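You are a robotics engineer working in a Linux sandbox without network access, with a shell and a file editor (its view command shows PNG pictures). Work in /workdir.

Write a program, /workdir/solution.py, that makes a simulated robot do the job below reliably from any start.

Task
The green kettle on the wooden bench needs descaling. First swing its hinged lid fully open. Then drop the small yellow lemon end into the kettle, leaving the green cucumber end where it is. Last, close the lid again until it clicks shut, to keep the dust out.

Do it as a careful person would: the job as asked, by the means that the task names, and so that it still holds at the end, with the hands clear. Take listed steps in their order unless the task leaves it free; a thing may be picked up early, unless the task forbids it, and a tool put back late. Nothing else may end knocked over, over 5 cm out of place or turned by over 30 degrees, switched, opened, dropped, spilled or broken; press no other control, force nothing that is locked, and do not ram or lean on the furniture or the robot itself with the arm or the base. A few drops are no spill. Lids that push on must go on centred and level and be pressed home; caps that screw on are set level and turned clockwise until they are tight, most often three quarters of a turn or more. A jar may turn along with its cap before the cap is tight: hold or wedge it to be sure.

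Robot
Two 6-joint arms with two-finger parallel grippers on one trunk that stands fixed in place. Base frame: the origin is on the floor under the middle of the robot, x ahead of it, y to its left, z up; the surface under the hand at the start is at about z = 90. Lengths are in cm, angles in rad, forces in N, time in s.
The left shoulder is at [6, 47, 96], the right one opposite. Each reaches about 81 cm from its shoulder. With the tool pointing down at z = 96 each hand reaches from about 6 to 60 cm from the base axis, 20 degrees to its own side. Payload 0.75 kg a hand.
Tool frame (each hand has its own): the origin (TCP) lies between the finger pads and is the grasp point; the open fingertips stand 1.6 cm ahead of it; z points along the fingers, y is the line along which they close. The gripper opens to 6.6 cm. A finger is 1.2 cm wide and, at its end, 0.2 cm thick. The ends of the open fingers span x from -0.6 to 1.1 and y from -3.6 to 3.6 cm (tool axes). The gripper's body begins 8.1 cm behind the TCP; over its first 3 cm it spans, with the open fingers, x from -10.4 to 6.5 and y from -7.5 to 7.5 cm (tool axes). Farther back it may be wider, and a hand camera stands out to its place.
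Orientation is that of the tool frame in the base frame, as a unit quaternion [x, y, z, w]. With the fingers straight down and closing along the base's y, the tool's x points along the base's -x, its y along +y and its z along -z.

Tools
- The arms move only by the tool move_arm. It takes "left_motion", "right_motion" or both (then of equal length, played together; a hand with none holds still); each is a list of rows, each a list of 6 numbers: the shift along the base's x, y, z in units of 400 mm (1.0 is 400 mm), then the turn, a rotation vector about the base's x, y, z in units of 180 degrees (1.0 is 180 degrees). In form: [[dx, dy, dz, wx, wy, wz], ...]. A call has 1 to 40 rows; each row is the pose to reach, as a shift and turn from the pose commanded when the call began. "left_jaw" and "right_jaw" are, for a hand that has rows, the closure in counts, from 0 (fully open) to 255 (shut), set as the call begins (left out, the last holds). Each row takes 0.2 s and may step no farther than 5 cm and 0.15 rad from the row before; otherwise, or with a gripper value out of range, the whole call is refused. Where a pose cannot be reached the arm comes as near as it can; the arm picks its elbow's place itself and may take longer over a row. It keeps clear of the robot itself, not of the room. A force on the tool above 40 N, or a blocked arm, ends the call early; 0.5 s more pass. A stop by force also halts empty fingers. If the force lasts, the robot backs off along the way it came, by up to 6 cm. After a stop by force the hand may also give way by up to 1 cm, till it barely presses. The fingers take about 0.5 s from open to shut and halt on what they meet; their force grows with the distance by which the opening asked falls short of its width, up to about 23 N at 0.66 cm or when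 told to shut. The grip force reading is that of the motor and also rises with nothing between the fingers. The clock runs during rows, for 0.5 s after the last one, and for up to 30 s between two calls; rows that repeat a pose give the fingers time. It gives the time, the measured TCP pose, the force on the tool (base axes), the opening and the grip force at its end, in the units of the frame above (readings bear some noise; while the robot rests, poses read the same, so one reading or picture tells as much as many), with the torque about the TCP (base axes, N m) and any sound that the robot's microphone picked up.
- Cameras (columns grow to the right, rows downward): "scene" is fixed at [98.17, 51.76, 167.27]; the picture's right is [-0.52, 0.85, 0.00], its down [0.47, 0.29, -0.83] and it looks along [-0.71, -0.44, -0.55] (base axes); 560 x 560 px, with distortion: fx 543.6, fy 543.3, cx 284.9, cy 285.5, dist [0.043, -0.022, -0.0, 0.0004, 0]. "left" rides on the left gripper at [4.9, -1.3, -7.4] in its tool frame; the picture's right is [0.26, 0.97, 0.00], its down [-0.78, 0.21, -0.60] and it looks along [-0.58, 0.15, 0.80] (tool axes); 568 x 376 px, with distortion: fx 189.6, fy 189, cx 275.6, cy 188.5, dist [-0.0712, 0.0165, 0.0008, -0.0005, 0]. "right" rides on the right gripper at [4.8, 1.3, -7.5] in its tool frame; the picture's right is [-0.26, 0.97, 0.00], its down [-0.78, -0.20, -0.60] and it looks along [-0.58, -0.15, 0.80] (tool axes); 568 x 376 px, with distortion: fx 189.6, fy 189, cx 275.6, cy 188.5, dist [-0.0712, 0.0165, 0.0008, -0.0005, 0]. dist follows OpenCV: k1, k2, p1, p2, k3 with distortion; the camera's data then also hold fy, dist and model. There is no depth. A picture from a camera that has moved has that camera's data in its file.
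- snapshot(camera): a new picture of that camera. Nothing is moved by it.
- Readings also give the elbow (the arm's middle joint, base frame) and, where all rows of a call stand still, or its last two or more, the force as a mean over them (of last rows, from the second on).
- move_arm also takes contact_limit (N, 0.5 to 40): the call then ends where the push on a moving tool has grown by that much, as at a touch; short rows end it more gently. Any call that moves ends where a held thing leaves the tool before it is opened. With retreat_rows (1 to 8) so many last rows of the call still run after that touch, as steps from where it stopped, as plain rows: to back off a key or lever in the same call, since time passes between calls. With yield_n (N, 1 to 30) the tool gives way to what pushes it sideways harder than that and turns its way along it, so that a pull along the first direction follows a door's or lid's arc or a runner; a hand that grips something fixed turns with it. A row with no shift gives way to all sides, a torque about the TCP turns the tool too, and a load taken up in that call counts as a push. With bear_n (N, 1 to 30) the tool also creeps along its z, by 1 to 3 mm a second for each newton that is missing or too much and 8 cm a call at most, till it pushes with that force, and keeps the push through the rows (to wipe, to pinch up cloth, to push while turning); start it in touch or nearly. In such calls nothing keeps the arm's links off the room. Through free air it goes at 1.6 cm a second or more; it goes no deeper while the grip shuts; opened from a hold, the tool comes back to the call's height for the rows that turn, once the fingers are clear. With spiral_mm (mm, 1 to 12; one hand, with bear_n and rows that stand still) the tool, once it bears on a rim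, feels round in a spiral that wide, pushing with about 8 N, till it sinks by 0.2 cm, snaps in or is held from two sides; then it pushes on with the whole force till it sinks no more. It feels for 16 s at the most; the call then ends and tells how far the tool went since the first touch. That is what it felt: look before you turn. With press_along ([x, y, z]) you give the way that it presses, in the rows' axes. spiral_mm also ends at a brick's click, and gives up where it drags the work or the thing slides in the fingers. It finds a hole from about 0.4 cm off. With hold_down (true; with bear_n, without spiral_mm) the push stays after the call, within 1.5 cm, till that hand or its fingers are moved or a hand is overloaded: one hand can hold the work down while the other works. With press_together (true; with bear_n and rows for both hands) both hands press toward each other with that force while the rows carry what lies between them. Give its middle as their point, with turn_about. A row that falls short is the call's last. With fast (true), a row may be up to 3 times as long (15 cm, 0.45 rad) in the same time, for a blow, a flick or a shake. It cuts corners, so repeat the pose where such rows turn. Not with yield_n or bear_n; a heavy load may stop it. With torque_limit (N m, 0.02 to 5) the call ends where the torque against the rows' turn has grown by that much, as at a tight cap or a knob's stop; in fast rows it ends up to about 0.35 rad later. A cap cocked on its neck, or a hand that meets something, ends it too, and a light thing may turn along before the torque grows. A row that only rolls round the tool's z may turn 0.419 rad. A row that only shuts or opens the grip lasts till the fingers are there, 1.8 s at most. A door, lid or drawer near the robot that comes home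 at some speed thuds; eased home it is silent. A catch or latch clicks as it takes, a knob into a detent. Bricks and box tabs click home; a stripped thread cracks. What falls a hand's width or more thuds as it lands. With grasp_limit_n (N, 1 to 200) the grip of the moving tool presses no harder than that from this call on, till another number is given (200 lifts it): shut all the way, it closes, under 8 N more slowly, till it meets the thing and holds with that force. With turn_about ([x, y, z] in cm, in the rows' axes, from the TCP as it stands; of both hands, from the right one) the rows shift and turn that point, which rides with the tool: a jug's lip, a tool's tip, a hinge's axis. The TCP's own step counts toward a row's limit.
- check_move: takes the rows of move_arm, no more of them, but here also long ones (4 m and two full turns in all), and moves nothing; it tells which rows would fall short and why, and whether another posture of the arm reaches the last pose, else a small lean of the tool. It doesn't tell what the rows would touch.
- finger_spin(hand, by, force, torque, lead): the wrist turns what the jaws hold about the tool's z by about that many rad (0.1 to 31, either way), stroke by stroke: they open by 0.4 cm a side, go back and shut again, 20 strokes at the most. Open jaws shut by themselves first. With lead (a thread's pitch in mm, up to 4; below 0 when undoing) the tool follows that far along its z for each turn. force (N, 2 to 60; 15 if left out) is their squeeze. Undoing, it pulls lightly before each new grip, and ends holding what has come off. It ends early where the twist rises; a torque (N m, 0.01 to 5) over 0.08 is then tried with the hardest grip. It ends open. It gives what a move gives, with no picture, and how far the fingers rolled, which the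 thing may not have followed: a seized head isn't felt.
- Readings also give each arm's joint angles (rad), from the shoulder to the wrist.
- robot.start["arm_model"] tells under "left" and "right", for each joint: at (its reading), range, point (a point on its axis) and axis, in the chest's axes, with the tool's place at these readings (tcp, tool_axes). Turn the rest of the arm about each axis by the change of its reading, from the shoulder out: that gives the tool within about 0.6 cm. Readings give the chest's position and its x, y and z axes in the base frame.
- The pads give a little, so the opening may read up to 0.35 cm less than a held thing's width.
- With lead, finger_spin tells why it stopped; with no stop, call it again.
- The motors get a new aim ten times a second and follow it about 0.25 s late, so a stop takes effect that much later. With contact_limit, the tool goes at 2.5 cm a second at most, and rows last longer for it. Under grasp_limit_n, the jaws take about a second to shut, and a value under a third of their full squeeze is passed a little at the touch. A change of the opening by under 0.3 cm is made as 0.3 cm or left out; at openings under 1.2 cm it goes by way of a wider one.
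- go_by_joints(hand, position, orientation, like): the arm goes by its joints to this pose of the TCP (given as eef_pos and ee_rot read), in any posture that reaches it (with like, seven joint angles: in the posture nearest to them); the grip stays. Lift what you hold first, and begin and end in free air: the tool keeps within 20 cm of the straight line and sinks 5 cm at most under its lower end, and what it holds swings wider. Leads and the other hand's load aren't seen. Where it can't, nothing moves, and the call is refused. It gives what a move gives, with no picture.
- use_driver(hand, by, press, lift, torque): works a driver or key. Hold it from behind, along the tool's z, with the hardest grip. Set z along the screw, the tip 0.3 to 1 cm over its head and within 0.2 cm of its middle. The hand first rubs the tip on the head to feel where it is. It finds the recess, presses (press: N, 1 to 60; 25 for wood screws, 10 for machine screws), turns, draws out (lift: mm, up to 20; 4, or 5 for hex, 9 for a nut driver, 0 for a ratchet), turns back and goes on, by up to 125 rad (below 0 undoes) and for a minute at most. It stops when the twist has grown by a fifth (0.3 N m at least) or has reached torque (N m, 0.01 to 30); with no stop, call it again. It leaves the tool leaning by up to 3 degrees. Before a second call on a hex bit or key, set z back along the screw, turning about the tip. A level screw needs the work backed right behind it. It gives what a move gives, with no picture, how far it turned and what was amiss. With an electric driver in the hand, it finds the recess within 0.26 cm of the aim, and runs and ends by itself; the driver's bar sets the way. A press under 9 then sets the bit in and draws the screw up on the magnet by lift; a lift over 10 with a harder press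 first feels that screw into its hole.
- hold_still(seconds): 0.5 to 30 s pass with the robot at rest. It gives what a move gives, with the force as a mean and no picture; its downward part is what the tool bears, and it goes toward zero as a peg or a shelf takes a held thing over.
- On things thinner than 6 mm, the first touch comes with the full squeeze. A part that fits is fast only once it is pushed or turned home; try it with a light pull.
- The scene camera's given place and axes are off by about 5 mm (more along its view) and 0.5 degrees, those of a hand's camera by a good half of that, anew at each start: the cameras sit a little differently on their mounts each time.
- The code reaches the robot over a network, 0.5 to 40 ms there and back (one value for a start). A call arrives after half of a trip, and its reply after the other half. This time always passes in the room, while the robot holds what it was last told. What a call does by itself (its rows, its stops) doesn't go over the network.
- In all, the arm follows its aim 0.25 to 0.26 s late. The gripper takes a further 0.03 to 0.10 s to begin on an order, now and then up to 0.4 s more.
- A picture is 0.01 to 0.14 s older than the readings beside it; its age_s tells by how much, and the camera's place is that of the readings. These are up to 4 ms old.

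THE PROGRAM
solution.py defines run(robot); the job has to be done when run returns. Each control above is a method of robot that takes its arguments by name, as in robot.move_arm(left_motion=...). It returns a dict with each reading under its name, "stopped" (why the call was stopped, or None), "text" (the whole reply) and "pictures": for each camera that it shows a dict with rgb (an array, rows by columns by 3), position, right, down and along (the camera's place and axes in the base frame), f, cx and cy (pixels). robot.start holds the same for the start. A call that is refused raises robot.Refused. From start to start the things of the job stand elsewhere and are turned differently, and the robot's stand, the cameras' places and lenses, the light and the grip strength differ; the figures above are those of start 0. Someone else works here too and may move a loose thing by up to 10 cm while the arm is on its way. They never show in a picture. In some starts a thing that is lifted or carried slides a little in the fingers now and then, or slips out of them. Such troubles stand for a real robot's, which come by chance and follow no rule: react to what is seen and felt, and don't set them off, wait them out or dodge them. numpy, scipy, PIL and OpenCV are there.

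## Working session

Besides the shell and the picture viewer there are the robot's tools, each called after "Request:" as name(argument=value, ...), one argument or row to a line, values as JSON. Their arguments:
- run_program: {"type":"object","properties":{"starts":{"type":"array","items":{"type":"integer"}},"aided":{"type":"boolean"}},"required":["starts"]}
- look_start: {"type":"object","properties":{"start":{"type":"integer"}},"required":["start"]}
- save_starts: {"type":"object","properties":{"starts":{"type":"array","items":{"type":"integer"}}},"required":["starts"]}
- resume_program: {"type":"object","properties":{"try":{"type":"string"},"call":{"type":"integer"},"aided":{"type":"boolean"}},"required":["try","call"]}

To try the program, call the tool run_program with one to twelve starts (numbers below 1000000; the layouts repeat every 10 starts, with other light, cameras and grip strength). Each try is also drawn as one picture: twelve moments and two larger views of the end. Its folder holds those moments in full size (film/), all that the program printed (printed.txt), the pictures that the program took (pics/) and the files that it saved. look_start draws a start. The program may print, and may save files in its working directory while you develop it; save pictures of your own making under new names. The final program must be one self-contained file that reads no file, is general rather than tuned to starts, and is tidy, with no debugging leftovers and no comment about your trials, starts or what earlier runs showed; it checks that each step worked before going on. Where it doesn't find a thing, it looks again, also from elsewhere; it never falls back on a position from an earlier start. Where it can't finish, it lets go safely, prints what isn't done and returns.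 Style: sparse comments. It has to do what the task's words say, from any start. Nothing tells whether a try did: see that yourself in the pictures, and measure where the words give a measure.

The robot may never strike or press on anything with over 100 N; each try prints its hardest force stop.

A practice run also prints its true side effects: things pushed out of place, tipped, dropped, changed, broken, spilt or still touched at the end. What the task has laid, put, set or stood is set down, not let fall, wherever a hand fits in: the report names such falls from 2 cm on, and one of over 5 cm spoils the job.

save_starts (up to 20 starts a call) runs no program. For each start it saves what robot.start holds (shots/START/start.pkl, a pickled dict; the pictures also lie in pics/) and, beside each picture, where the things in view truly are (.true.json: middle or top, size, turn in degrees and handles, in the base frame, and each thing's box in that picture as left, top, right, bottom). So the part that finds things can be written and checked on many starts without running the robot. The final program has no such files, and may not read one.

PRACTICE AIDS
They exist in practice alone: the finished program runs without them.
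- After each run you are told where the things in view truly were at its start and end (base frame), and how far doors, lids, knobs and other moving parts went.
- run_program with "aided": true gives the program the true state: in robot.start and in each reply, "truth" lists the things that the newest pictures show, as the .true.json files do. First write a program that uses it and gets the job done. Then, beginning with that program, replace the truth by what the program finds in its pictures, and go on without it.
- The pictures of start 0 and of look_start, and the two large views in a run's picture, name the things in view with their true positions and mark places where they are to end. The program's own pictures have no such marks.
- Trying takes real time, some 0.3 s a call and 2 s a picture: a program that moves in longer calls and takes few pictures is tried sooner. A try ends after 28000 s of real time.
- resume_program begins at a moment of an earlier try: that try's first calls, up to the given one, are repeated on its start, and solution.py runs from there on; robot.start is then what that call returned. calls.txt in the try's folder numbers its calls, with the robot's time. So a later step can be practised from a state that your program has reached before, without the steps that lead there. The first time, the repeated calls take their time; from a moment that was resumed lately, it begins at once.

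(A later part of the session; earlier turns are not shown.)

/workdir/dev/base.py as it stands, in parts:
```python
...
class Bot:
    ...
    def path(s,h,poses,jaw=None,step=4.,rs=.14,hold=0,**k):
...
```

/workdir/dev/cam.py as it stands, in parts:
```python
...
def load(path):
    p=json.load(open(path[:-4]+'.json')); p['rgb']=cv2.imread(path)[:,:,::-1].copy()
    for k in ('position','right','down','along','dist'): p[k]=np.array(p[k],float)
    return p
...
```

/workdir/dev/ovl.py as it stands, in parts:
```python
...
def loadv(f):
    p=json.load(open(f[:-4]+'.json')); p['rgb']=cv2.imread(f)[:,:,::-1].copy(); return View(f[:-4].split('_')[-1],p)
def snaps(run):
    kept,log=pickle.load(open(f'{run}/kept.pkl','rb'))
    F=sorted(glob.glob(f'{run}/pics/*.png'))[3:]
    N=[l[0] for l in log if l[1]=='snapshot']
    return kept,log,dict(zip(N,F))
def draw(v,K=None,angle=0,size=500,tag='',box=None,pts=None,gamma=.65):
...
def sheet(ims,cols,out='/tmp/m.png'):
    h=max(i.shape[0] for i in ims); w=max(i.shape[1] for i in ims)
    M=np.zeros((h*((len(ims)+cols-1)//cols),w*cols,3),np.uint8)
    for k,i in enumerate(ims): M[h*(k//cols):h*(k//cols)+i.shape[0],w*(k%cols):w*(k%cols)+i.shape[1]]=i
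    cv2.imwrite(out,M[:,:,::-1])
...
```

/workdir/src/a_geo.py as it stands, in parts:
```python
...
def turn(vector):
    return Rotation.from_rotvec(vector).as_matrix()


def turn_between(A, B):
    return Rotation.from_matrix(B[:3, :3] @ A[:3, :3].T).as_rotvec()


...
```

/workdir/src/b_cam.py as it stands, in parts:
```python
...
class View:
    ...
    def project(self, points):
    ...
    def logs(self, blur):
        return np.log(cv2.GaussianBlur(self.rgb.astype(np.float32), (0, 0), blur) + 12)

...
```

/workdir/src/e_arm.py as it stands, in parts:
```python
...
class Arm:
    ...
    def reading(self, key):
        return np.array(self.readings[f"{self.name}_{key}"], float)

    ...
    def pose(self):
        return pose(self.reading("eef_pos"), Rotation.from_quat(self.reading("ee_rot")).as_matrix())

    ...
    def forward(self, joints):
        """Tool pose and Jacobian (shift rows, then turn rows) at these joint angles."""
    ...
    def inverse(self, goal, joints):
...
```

```bash
cd /workdir; cat > dev/lag.py <<'EOF'
import sys,pickle,glob,json,os,types
exec(''.join(open(f'/workdir/src/{n}.py').read() for n in ('a_geo','b_cam','c_kettle','e_arm')))
np.set_printoptions(precision=2,suppress=True,linewidth=200)
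def trace(run):
    s=int(run.split('start')[-1]); st=pickle.load(open(f'/workdir/shots/{s if s<20 else s%10}/start.pkl','rb'))
    rd=dict(st); arms={n:Arm(types.SimpleNamespace(start=st),n,rd) for n in ('left','right')}
    kept,log=pickle.load(open(run+'/kept.pkl','rb')); out=[]
    for n,k,a,r in log:
        if k not in('move_arm','go_by_joints'): continue
        h=a.get('hand') or ('left' if 'left_motion' in a else 'right'); A=arms[h]
        q0=A.reading('joint angles'); rd.update(r); q=A.reading('joint angles')
        if k=='go_by_joints': A.aim=pose(a['position'],Rotation.from_quat(a['orientation']).as_matrix())
        else:
            m=np.array(a[h+'_motion'][-1]); A.aim=pose(A.aim[:3,3]+40*m[:3],turn(np.pi*m[3:])@A.aim[:3,:3])
        if r['stopped']: A.aim=A.pose; continue
        T=A.forward(q)[0]; g=pose(T[:3,3]+A.aim[:3,3]-A.pose[:3,3],turn(turn_between(A.pose,A.aim))@T[:3,:3])
        qa=A.inverse(g,q)
        out.append(dict(n=n,h=h,q=q,dq=q-q0,lag=qa-q,err=A.pose[:3,3]-A.aim[:3,3],F=A.reading('force'),op=A.opening,fk=T[:3,3]-A.pose[:3,3],J=A.forward(q)[1],tq=A.reading('ft_torque')))
    return out
if __name__=='__main__':
  for run in sys.argv[1:]:
    for d in trace(run):
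        i=[0,1,3,4,5,6]
        print(d['n'],d['h'][0],'dq',(d['dq'][i]*1000).round().astype(int),'lag',(d['lag'][i]*1000).round().astype(int),'err',d['err'],'op',d['op'],'q3 %.2f'%d['q'][3])
EOF
python3 dev/lag.py runs/013_start4 | sed -n '1,15p;22,50p'; python3 dev/lag.py runs/010_start0 | sed -n '1,15p;22,60p'
```

```text
1 r dq [   2  161  -63 -399 -889 -391] lag [ -1  -2 -11   0 -13  -9] err [-0.21 -0.03 -0.74] op 6.61 q3 1.52
2 r dq [   1  159  -73 -374 -902 -435] lag [  2  -1 -14 -49 -11  51] err [ 0.13 -0.22 -0.97] op 6.61 q3 1.45
3 r dq [   6  160  -77 -433 -897 -356] lag [  1   0 -15   2 -12  -7] err [ 0.32 -0.17 -0.77] op 6.61 q3 1.37
4 r dq [   1  162  -78 -403 -908 -403] lag [  2  -3 -13   5  -5  -4] err [ 0.18 -0.08 -0.56] op 6.61 q3 1.29
6 l dq [ 234  174  -84 -735 -878 -326] lag [  2   1 -17  -3  -6 -10] err [-0.15  0.13 -0.78] op 6.61 q3 1.50
7 l dq [ 234  178 -101 -712 -882 -374] lag [  3  -2 -14 -34  -9  32] err [ 0.28  0.21 -0.9 ] op 6.61 q3 1.40
8 l dq [ 234  180 -103 -771 -891 -304] lag [  5  -6 -12  -3   1  -2] err [ 0.26  0.11 -0.86] op 6.61 q3 1.30
10 l dq [ 104  321 -360  -79   45  154] lag [  4  -5 -15  -3   4   7] err [ 0.17  0.09 -1.06] op 6.61 q3 0.94
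12 l dq [117  -1  63 -82 129  80] lag [ 5 -8 -6 -4  7  8] err [ 0.23  0.09 -0.86] op 0.0 q3 1.00
13 l dq [   4    0  115  164   89 -183] lag [ 3 -7 11  3  8 -6] err [ 0.13 -0.06 -0.06] op 0.0 q3 1.11
14 l dq [ 2 -7 14  9 12 -7] lag [  1  67  32 -34 -35  -4] err [0.29 0.2  6.6 ] op 0.0 q3 1.13
15 r dq [182 -18 192   6 173 -91] lag [  1 -40  -4   9  -1   2] err [ 0.85  0.1  -2.06] op 6.61 q3 1.48
17 r dq [133  18   3  26 122 -40] lag [  2   1 -17  12  -2  -3] err [-0.07 -0.11 -0.75] op 6.61 q3 1.48
19 r dq [ 66  28 -43 -49  73  37] lag [  4  -6 -15  -2   9   7] err [-0.03 -0.16 -0.74] op 3.6 q3 1.44
20 r dq [  2  10  49  14   7 -77] lag [ 2 -4  1  1  7  5] err [ 0.02 -0.09 -0.15] op 3.6 q3 1.48
27 r dq [ 0 -1  0  5  0 10] lag [ -1 -40 -17  39  -5 -22] err [ 0.48  0.21 -3.3 ] op 1.86 q3 1.48
29 r dq [ -7  19 -65  -8 -21 213] lag [  0   0 -12  -3  -8  28] err [ 0.11 -0.02 -0.4 ] op 1.86 q3 1.42
31 r dq [ -23   85 -168   57  -43  545] lag [  4  -1 -15   0  -8  36] err [ 0.26 -0.14 -0.57] op 1.86 q3 1.25
33 r dq [ -15   79 -129   44   -6  387] lag [  5  -3 -10  10  -2  28] err [ 0.26 -0.19 -0.68] op 1.86 q3 1.12
35 r dq [-13  59 -80  35  18 274] lag [  8   1 -16  11  -3  30] err [ 0.31 -0.32 -0.73] op 1.86 q3 1.04
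37 r dq [ -5  28 -33  16  10 130] lag [  9   1 -21   8  -3  31] err [ 0.35 -0.38 -0.79] op 1.86 q3 1.01
39 r dq [  0  16 -26   0 -14  34] lag [ 7 -5 -7 13 16 47] err [ 0.04 -0.33 -0.74] op 1.86 q3 0.98
41 r dq [  0  10 -20  -2   0  49] lag [ 6 -4 -1 21 22 49] err [-0.18 -0.25 -0.64] op 1.86 q3 0.96
45 r dq [  0  -1  14  19   2 -24] lag [  8 -25  12 -11  10 -32] err [ 0.62 -0.26 -0.75] op 1.83 q3 0.98
47 r dq [ 0  0  2  0  0 -4] lag [  8 -24  11 -11  11 -29] err [ 0.6  -0.27 -0.75] op 6.61 q3 0.98
50 r dq [-64  -6  82 -16 -64 -57] lag [ -2 -48  -6   5  -6   4] err [ 0.99  0.39 -2.94] op 6.61 q3 1.06
52 r dq [ -98  -12   39   -8 -100  -16] lag [ -2 -50   3   7  -7  -2] err [ 1.05  0.28 -2.68] op 6.61 q3 1.10
54 r dq [166  -2 -86   3 169  37] lag [  5  -5 -24  10   3  10] err [ 0.24 -0.19 -1.27] op 6.61 q3 1.01
55 r dq [ 3  0 -9  0  4  5] lag [  3  -5 -16  12   2   4] err [ 0.15 -0.06 -1.02] op 0.0 q3 1.00
1 r dq [  59  166  -67 -401 -829 -383] lag [  1  -3 -15   1 -11  -9] err [-0.18 -0.11 -0.9 ] op 6.59 q3 1.52
2 r dq [  61  160  -78 -403 -843 -396] lag [  2  -3 -16  -1  -9  -1] err [ 0.17 -0.19 -1.06] op 6.59 q3 1.44
3 r dq [  63  163  -80 -400 -836 -396] lag [  0  -4 -14   4 -13  -4] err [ 0.44 -0.13 -0.98] op 6.59 q3 1.36
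4 r dq [  60  162  -82 -401 -845 -391] lag [  2  -4 -14   4  -8  -3] err [ 0.31 -0.04 -0.75] op 6.59 q3 1.28
6 l dq [ 161  103    0 -675 -932 -407] lag [ 2  0 -6 -6 -7 -4] err [-0.11  0.09 -0.42] op 6.59 q3 1.58
7 l dq [ 166  105   -2 -692 -931 -405] lag [  1  -2 -11  -3 -13  -5] err [ 0.21  0.23 -0.69] op 6.59 q3 1.58
8 l dq [ 162  103   -5 -680 -942 -417] lag [  3  -2 -14   2  -7  -6] err [ 0.19  0.14 -0.66] op 6.59 q3 1.58
10 l dq [ 185  256 -211  -60  159   26] lag [  4  -1 -17  -2   5   2] err [-0.03  0.18 -0.82] op 6.59 q3 1.37
12 l dq [122   2  73   0 145   2] lag [  5 -16   3  11   7  -6] err [ 0.36 -0.01 -0.96] op 0.0 q3 1.44
13 l dq [   4    5  105  182   59 -210] lag [  2  -1   5  19   4 -16] err [ 0.09  0.05 -0.03] op 0.0 q3 1.54
14 l dq [  0   0   5  16   3 -12] lag [  3  59  31 -45 -10   2] err [0.14 0.06 5.22] op 0.0 q3 1.55
15 r dq [ 187   77   30  -38  181 -108] lag [ -2  -2 -11   4  -2   0] err [-0.07  0.06 -0.58] op 6.59 q3 1.30
17 r dq [114 103 -83  10  89 -10] lag [  2  -8 -19   6   0   3] err [ 0.1  -0.09 -1.22] op 6.59 q3 1.22
19 r dq [ 36  35 -15  14  35 -20] lag [  4 -10 -14   5   8   2] err [ 0.07 -0.16 -1.2 ] op 4.29 q3 1.20
20 r dq [   0    2   33   61    2 -115] lag [ -1   8  14 -21   4  26] err [-0.07  0.07  1.38] op 4.29 q3 1.23
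28 r dq [ 0  0  0  0  0 -1] lag [  3 -62 -21  48 -11  -2] err [ 1.05  0.47 -5.25] op 1.65 q3 1.24
31 r dq [ -24   90 -211  -57   19  817] lag [ -3  19 -24  -1  -8  17] err [-0.33 -0.08  0.24] op 0.0 q3 1.03
33 r dq [ -14   77 -155  -11   21  426] lag [ -5  21 -21  10 -11   6] err [-0.34  0.02  0.3 ] op 0.0 q3 0.87
35 r dq [ -12   65 -112   -8   24  302] lag [ -5  25 -28  12 -12  11] err [-0.34  0.03  0.26] op 0.0 q3 0.76
37 r dq [ -7  42 -71 -14   7 159] lag [ -4  20 -22  14  -9   6] err [-0.27  0.02  0.2 ] op 0.0 q3 0.69
39 r dq [ -2  12 -20  -2   5  61] lag [ -3  24 -29  10 -10   7] err [-0.27 -0.    0.24] op 0.0 q3 0.67
41 r dq [ -4  12 -19  -7   6  62] lag [ -4  25 -31  15 -10   4] err [-0.27  0.    0.2 ] op 0.0 q3 0.65
44 r dq [  0   5 -10   2   3   2] lag [ -3  22 -28  10 -15   6] err [-0.09 -0.02  0.21] op 6.59 q3 0.64
47 r dq [ -61  -94  230   49  -75 -218] lag [ -3 -19  -6  18 -17  -4] err [ 0.58  0.33 -1.75] op 6.59 q3 0.87
49 r dq [-90 -82 149  24 -94 -68] lag [ -2 -20   2  17 -18  -5] err [ 0.61  0.27 -1.42] op 6.59 q3 1.02
51 l dq [   2  -28 -141 -127  -21  197] lag [  1  13  60 -21 -14 -25] err [ 0.43 -0.24  3.8 ] op 6.59 q3 1.41
52 l dq [-212 -111  -38  -33 -253   56] lag [  0  -9  87 -31 -15 -38] err [ 0.66 -0.46  3.87] op 6.59 q3 1.37
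56 r dq [ 151  150 -333  -66  155  161] lag [  2  17 -14  16 -10  -2] err [ 0.06 -0.24  0.31] op 4.29 q3 0.69
57 r dq [ 0  6 -7  0  0  3] lag [  1  12  -4  19 -12  -7] err [ 0.08 -0.13  0.31] op 0.0 q3 0.68
59 r dq [  18  -68  185   29  -24 -471] lag [  2 -25   1   8 -17  -3] err [ 0.83  0.21 -1.65] op 0.0 q3 0.86
61 r dq [  24 -109  218    2  -33 -620] lag [  2 -23  -1   1  -7  -1] err [ 0.58  0.14 -1.45] op 0.0 q3 1.08
63 r dq [   7  -59  121   -7   -2 -499] lag [  9 -11  15 -11  -2  -8] err [ 0.7  -0.17  0.11] op 0.0 q3 1.20
65 r dq [   0  -17   31    7    2 -115] lag [ 10  10  12 -30   4   1] err [ 0.44 -0.39  1.56] op 0.0 q3 1.23
66 r dq [  2   0   0 -12  -2  -2] lag [  9  17  15 -28   7   4] err [ 0.25 -0.37  2.06] op 0.0 q3 1.23
68 r dq [0 0 5 7 2 0] lag [  9   3   2 -17   0   4] err [ 0.46 -0.35  0.58] op 0.0 q3 1.24
69 r dq [  7   0   2 -14   0   0] lag [3 4 2 0 2 2] err [ 0.07 -0.15  0.29] op 4.32 q3 1.24
70 r dq [  5   0 -61 -68  -2 131] lag [ 4 -8 -7 -6  7  5] err [ 0.14 -0.12 -0.56] op 6.59 q3 1.18
71 r dq [-85 -58  26 -19 -87  30] lag [ -1 -29  15  -5   0   1] err [ 0.5   0.37 -0.99] op 6.59 q3 1.21
```

```bash
cd /workdir; cat > /tmp/v.py <<'EOF'
import sys; sys.path.insert(0,'/workdir/dev')
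from ovl import *
kept,log,F=snaps('runs/013_start4'); K={k[0]:k for k in kept}
ims=[draw(loadv(F[43]),box=(200,150,180),tag='43'),draw(loadv(F[44]),box=(276,188,200),tag='44')]+[draw(loadv(F[n]),K[n][2],82,tag=f'#{n}') for n in (51,53)]
for n in (42,49):
    v=loadv(F[n]); u=v.project([48,-11,108]); ims.append(draw(v,box=(*u,110),tag=f'{n}'))
sheet(ims,3)
EOF
python3 /tmp/v.py
```

```text
(no output)
```

View /tmp/m.png

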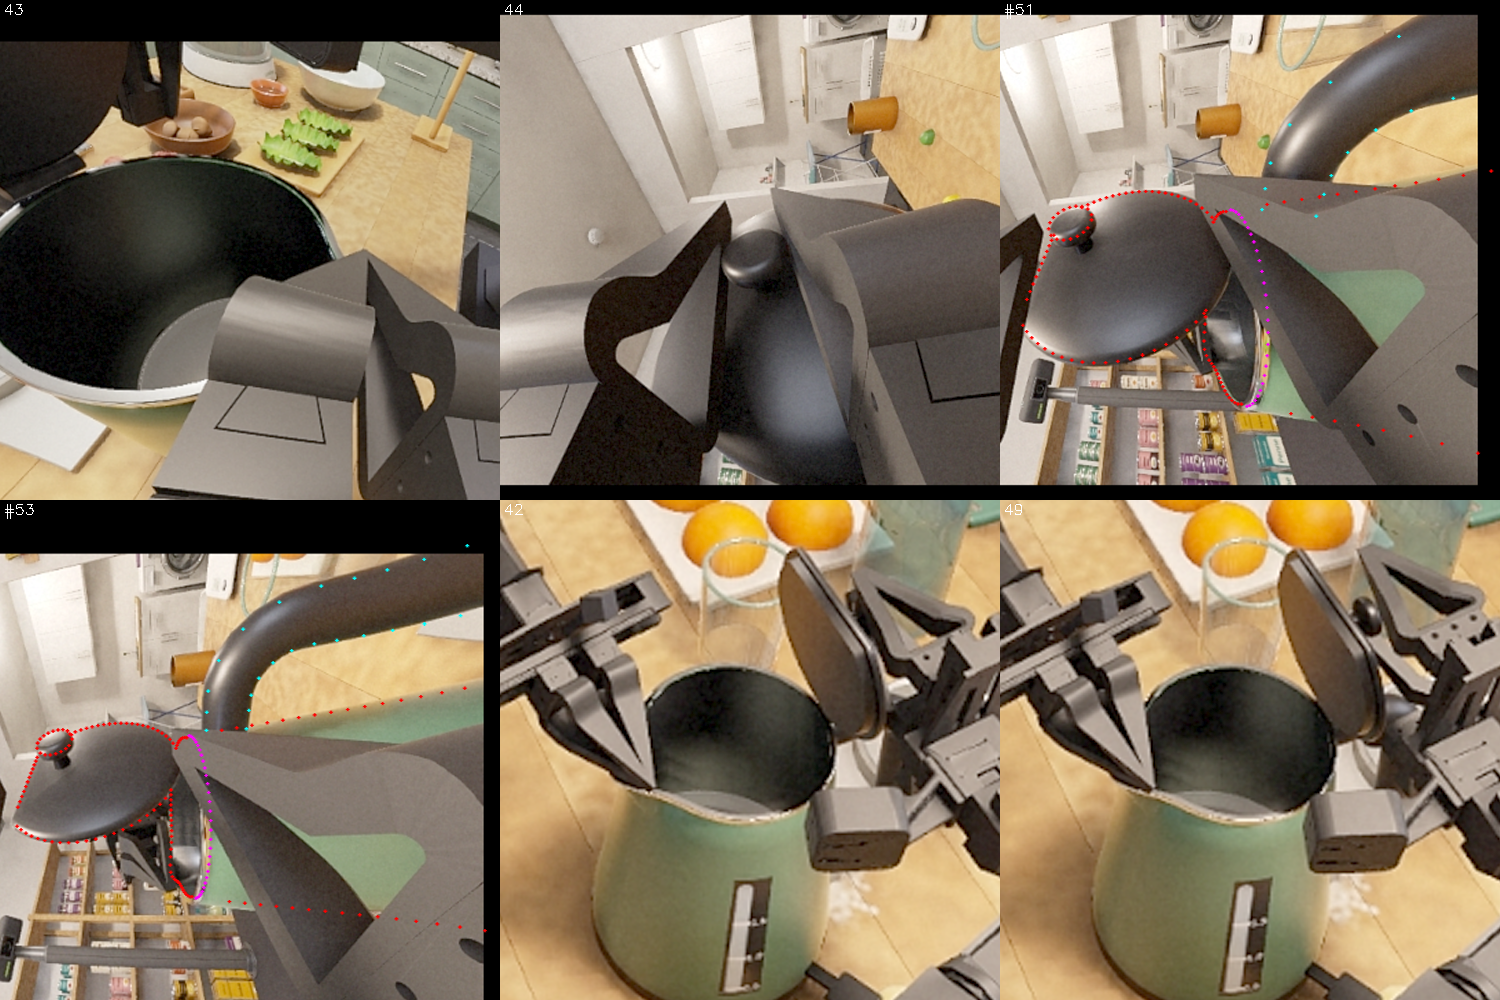

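```bash
cd /workdir; cat > /tmp/v.py <<'EOF'
import sys; sys.path.insert(0,'/workdir/dev')
from ovl import *
ims=[]
for s in range(20):
    f=f'shots/{s}/pics/000_scene.png'; v=loadv(f); T=json.load(open(f[:-4]+'.true.json'))
    T=T if isinstance(T,list) else T['things']
    L=v.logs(.6); out=f'{s}'
    for name in ('lemon end','cucumber end','orange half'):
        t=[t for t in T if t['name']==name]
        if not t: out+=' --'; continue
        b=t[0]['box']; u=np.array([(b[0]+b[2])/2,(b[1]+b[3])/2]); r=max(2,int((b[2]-b[0])/5))
        P=L[int(u[1])-r:int(u[1])+r+1,int(u[0])-r:int(u[0])+r+1].reshape(-1,3)
        out+=f' {name[:3]} rg {np.median(P[:,0]-P[:,1]):.2f} gb {np.median(P[:,1]-P[:,2]):.2f}'
        if name=='lemon end':
            ims.append(draw(v,box=(*u,24),size=200,tag=str(s),gamma=1)); P=L[int(u[1])-25:int(u[1])+25,int(u[0])-25:int(u[0])+25].reshape(-1,3)
            out+=f' bench rg {np.median(P[:,0]-P[:,1]):.2f} gb {np.median(P[:,1]-P[:,2]):.2f}'
    print(out)
for s in range(1,7):
    f=sorted(glob.glob(f'runs/009_start{s}/pics/*_left.png'))[-1]; v=loadv(f)
    L=v.logs(1); y=(L[...,1]-L[...,2])-2*np.abs(L[...,0]-L[...,1]-.1); y[180:]=0; y[:,:200]=0;y[:,380:]=0; u=np.array(np.unravel_index(cv2.GaussianBlur(y,(0,0),8).argmax(),y.shape)[::-1])
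    ims.append(draw(v,box=(*u,32),size=200,tag=str(s),gamma=1))
    P=L[u[1]-6:u[1]+7,u[0]-6:u[0]+7].reshape(-1,3); Q=L[u[1]-40:u[1]+40,u[0]-40:u[0]+40].reshape(-1,3)
    print(s,f'rg {np.median(P[:,0]-P[:,1]):.2f} gb {np.median(P[:,1]-P[:,2]):.2f} bench rg {np.median(Q[:,0]-Q[:,1]):.2f} gb {np.median(Q[:,1]-Q[:,2]):.2f}')
sheet(ims,7)
EOF
python3 /tmp/v.py
```

```text
Traceback (most recent call last):
  File "/tmp/v.py", line 11, in <module>
    b=t[0]['box']; u=np.array([(b[0]+b[2])/2,(b[1]+b[3])/2]); r=max(2,int((b[2]-b[0])/5))
      ~~~~^^^^^^^
KeyError: 'box'
```

View /tmp/m.png

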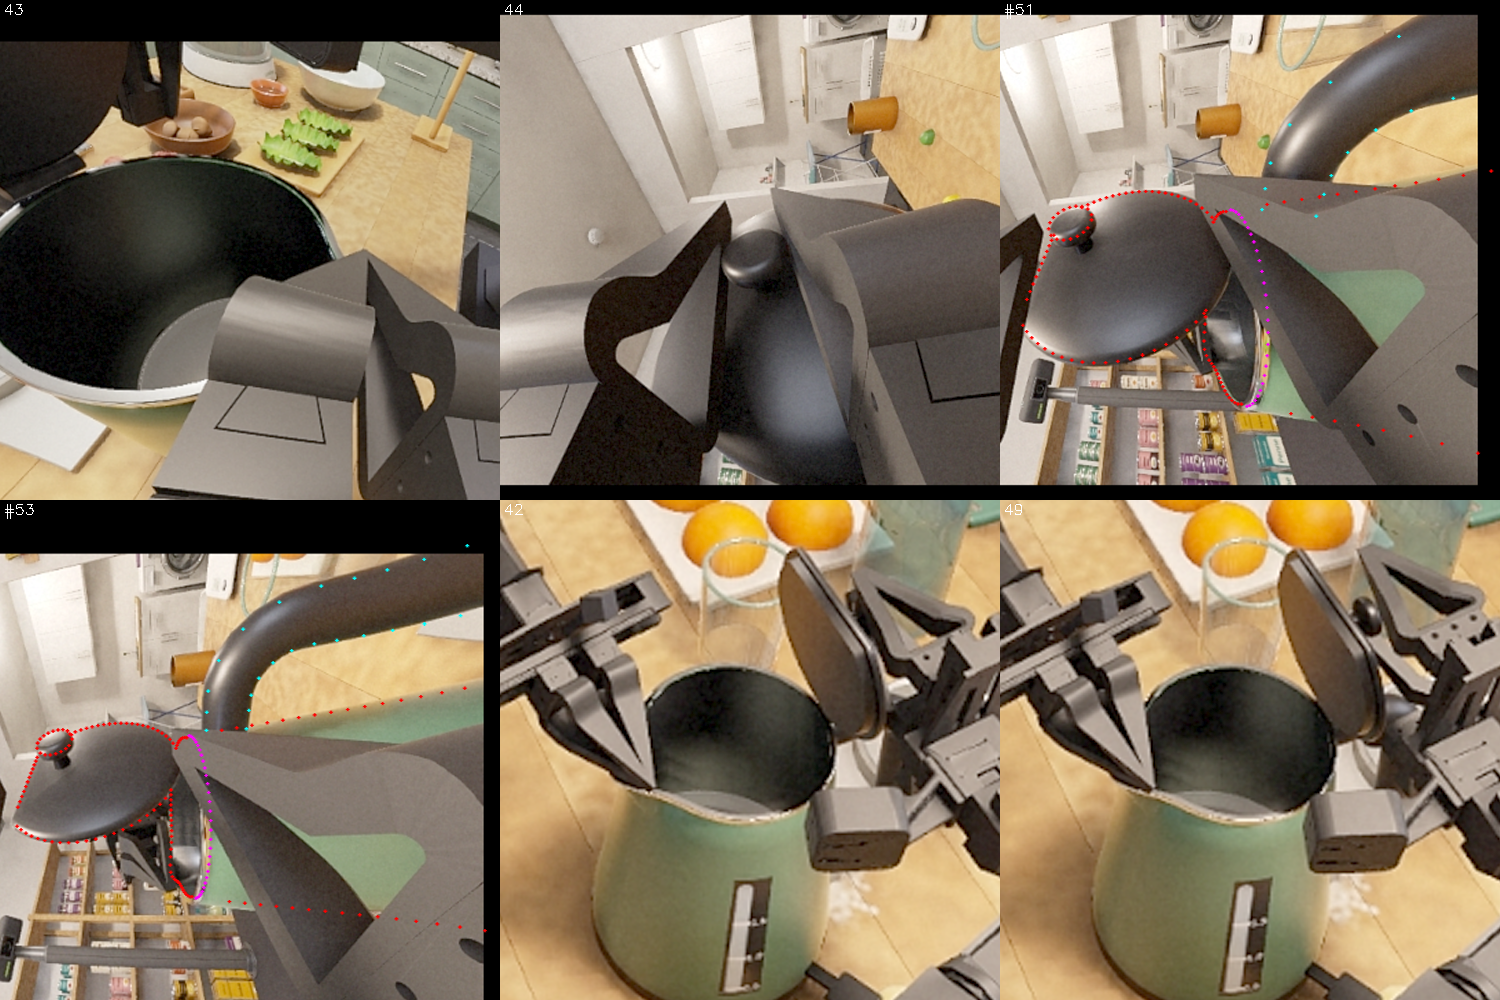

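```bash
cd /workdir; K=$(python3 -c "
import json; T=json.load(open('shots/0/pics/000_scene.true.json')); T=T if isinstance(T,list) else T['things']; t=[t for t in T if t['name']=='lemon end'][0]; import sys; print(t,file=sys.stderr); print([k for k in t if 'box' in k or 'px' in k or 'pix' in k][0])"); sed -i "s/\['box'\]/['$K']/" /tmp/v.py; python3 /tmp/v.py
```

```text
{'name': 'lemon end', 'centre': [46.9, 11.2, 90.9], 'size': [3.0, 3.0, 1.8], 'yaw': -73.0, 'tilt': 0, 'foot_top_z': [90.0, 91.8], 'box': [236, 436, 253, 453]}
Traceback (most recent call last):
  File "/tmp/v.py", line 11, in <module>
    b=t[0]['box']; u=np.array([(b[0]+b[2])/2,(b[1]+b[3])/2]); r=max(2,int((b[2]-b[0])/5))
      ~~~~^^^^^^^
KeyError: 'box'
```

```bash
cd /workdir; sed -i "s/if t\['name'\]==name\]/if t['name']==name and 'box' in t]/" /tmp/v.py; python3 /tmp/v.py
```

```text
0 lem rg 0.02 gb 1.26 bench rg 0.15 gb 0.38 cuc rg -0.36 gb 0.75 ora rg 0.30 gb 2.33
1 lem rg 0.09 gb 1.15 bench rg 0.26 gb 0.52 cuc rg -0.24 gb 0.66 ora rg nan gb nan
2 lem rg 0.01 gb 1.05 bench rg 0.18 gb 0.49 cuc rg -0.37 gb 0.83 ora rg 0.33 gb 1.88
3 lem rg 0.12 gb 1.60 bench rg 0.22 gb 0.35 cuc rg -0.35 gb 0.90 --
4 lem rg 0.12 gb 1.43 bench rg 0.27 gb 0.50 cuc rg -0.25 gb 0.87 ora rg 0.43 gb 1.92
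5 lem rg 0.04 gb 1.04 bench rg 0.21 gb 0.50 cuc rg -0.33 gb 0.73 ora rg 0.32 gb 1.61
6 lem rg 0.08 gb 1.63 bench rg 0.11 gb 0.28 -- ora rg 0.49 gb 2.16
7 lem rg 0.06 gb 1.11 bench rg 0.20 gb 0.42 cuc rg -0.29 gb 0.57 ora rg 0.38 gb 1.64
8 lem rg 0.15 gb 1.27 bench rg 0.30 gb 0.51 cuc rg -0.32 gb 0.87 ora rg 0.48 gb 1.75
9 lem rg 0.10 gb 1.45 bench rg 0.23 gb 0.46 cuc rg -0.24 gb 0.81 --
10 lem rg 0.10 gb 1.78 bench rg 0.18 gb 0.37 -- ora rg 0.50 gb 2.38
11 lem rg 0.08 gb 1.31 bench rg 0.24 gb 0.47 cuc rg -0.30 gb 0.77 ora rg 0.45 gb 1.86
12 lem rg 0.09 gb 1.20 bench rg 0.27 gb 0.56 cuc rg -0.27 gb 0.77 ora rg 0.44 gb 1.86
13 lem rg 0.09 gb 1.20 bench rg 0.22 gb 0.50 -- --
14 lem rg 0.11 gb 1.46 bench rg 0.23 gb 0.36 cuc rg -0.34 gb 0.84 ora rg 0.43 gb 1.70
15 lem rg 0.05 gb 1.49 bench rg 0.19 gb 0.40 -- --
16 lem rg 0.06 gb 1.47 bench rg 0.13 gb 0.29 cuc rg -0.36 gb 0.83 ora rg -0.02 gb -0.03
17 lem rg 0.08 gb 1.42 bench rg 0.14 gb 0.24 cuc rg -0.34 gb 0.81 --
18 lem rg 0.10 gb 1.49 bench rg 0.25 gb 0.45 cuc rg -0.25 gb 0.60 --
19 lem rg 0.04 gb 1.03 bench rg 0.18 gb 0.42 cuc rg -0.33 gb 0.72 ora rg 0.31 gb 1.69
1 rg 0.18 gb 1.92 bench rg 0.23 gb 0.38
2 rg 0.20 gb 1.91 bench rg 0.19 gb 0.33
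3 rg 0.21 gb 1.87 bench rg 0.21 gb 0.35
4 rg 0.16 gb 1.95 bench rg 0.17 gb 0.34
5 rg 0.14 gb 1.82 bench rg 0.20 gb 0.34
6 rg 0.20 gb 1.94 bench rg 0.19 gb 0.34
numpy/_core/fromnumeric.py:3860: RuntimeWarning: Mean of empty slice.
  return _methods._mean(a, axis=axis, dtype=dtype,
numpy/_core/_methods.py:144: RuntimeWarning: invalid value encountered in divide
  ret = ret.dtype.type(ret / rcount)
```

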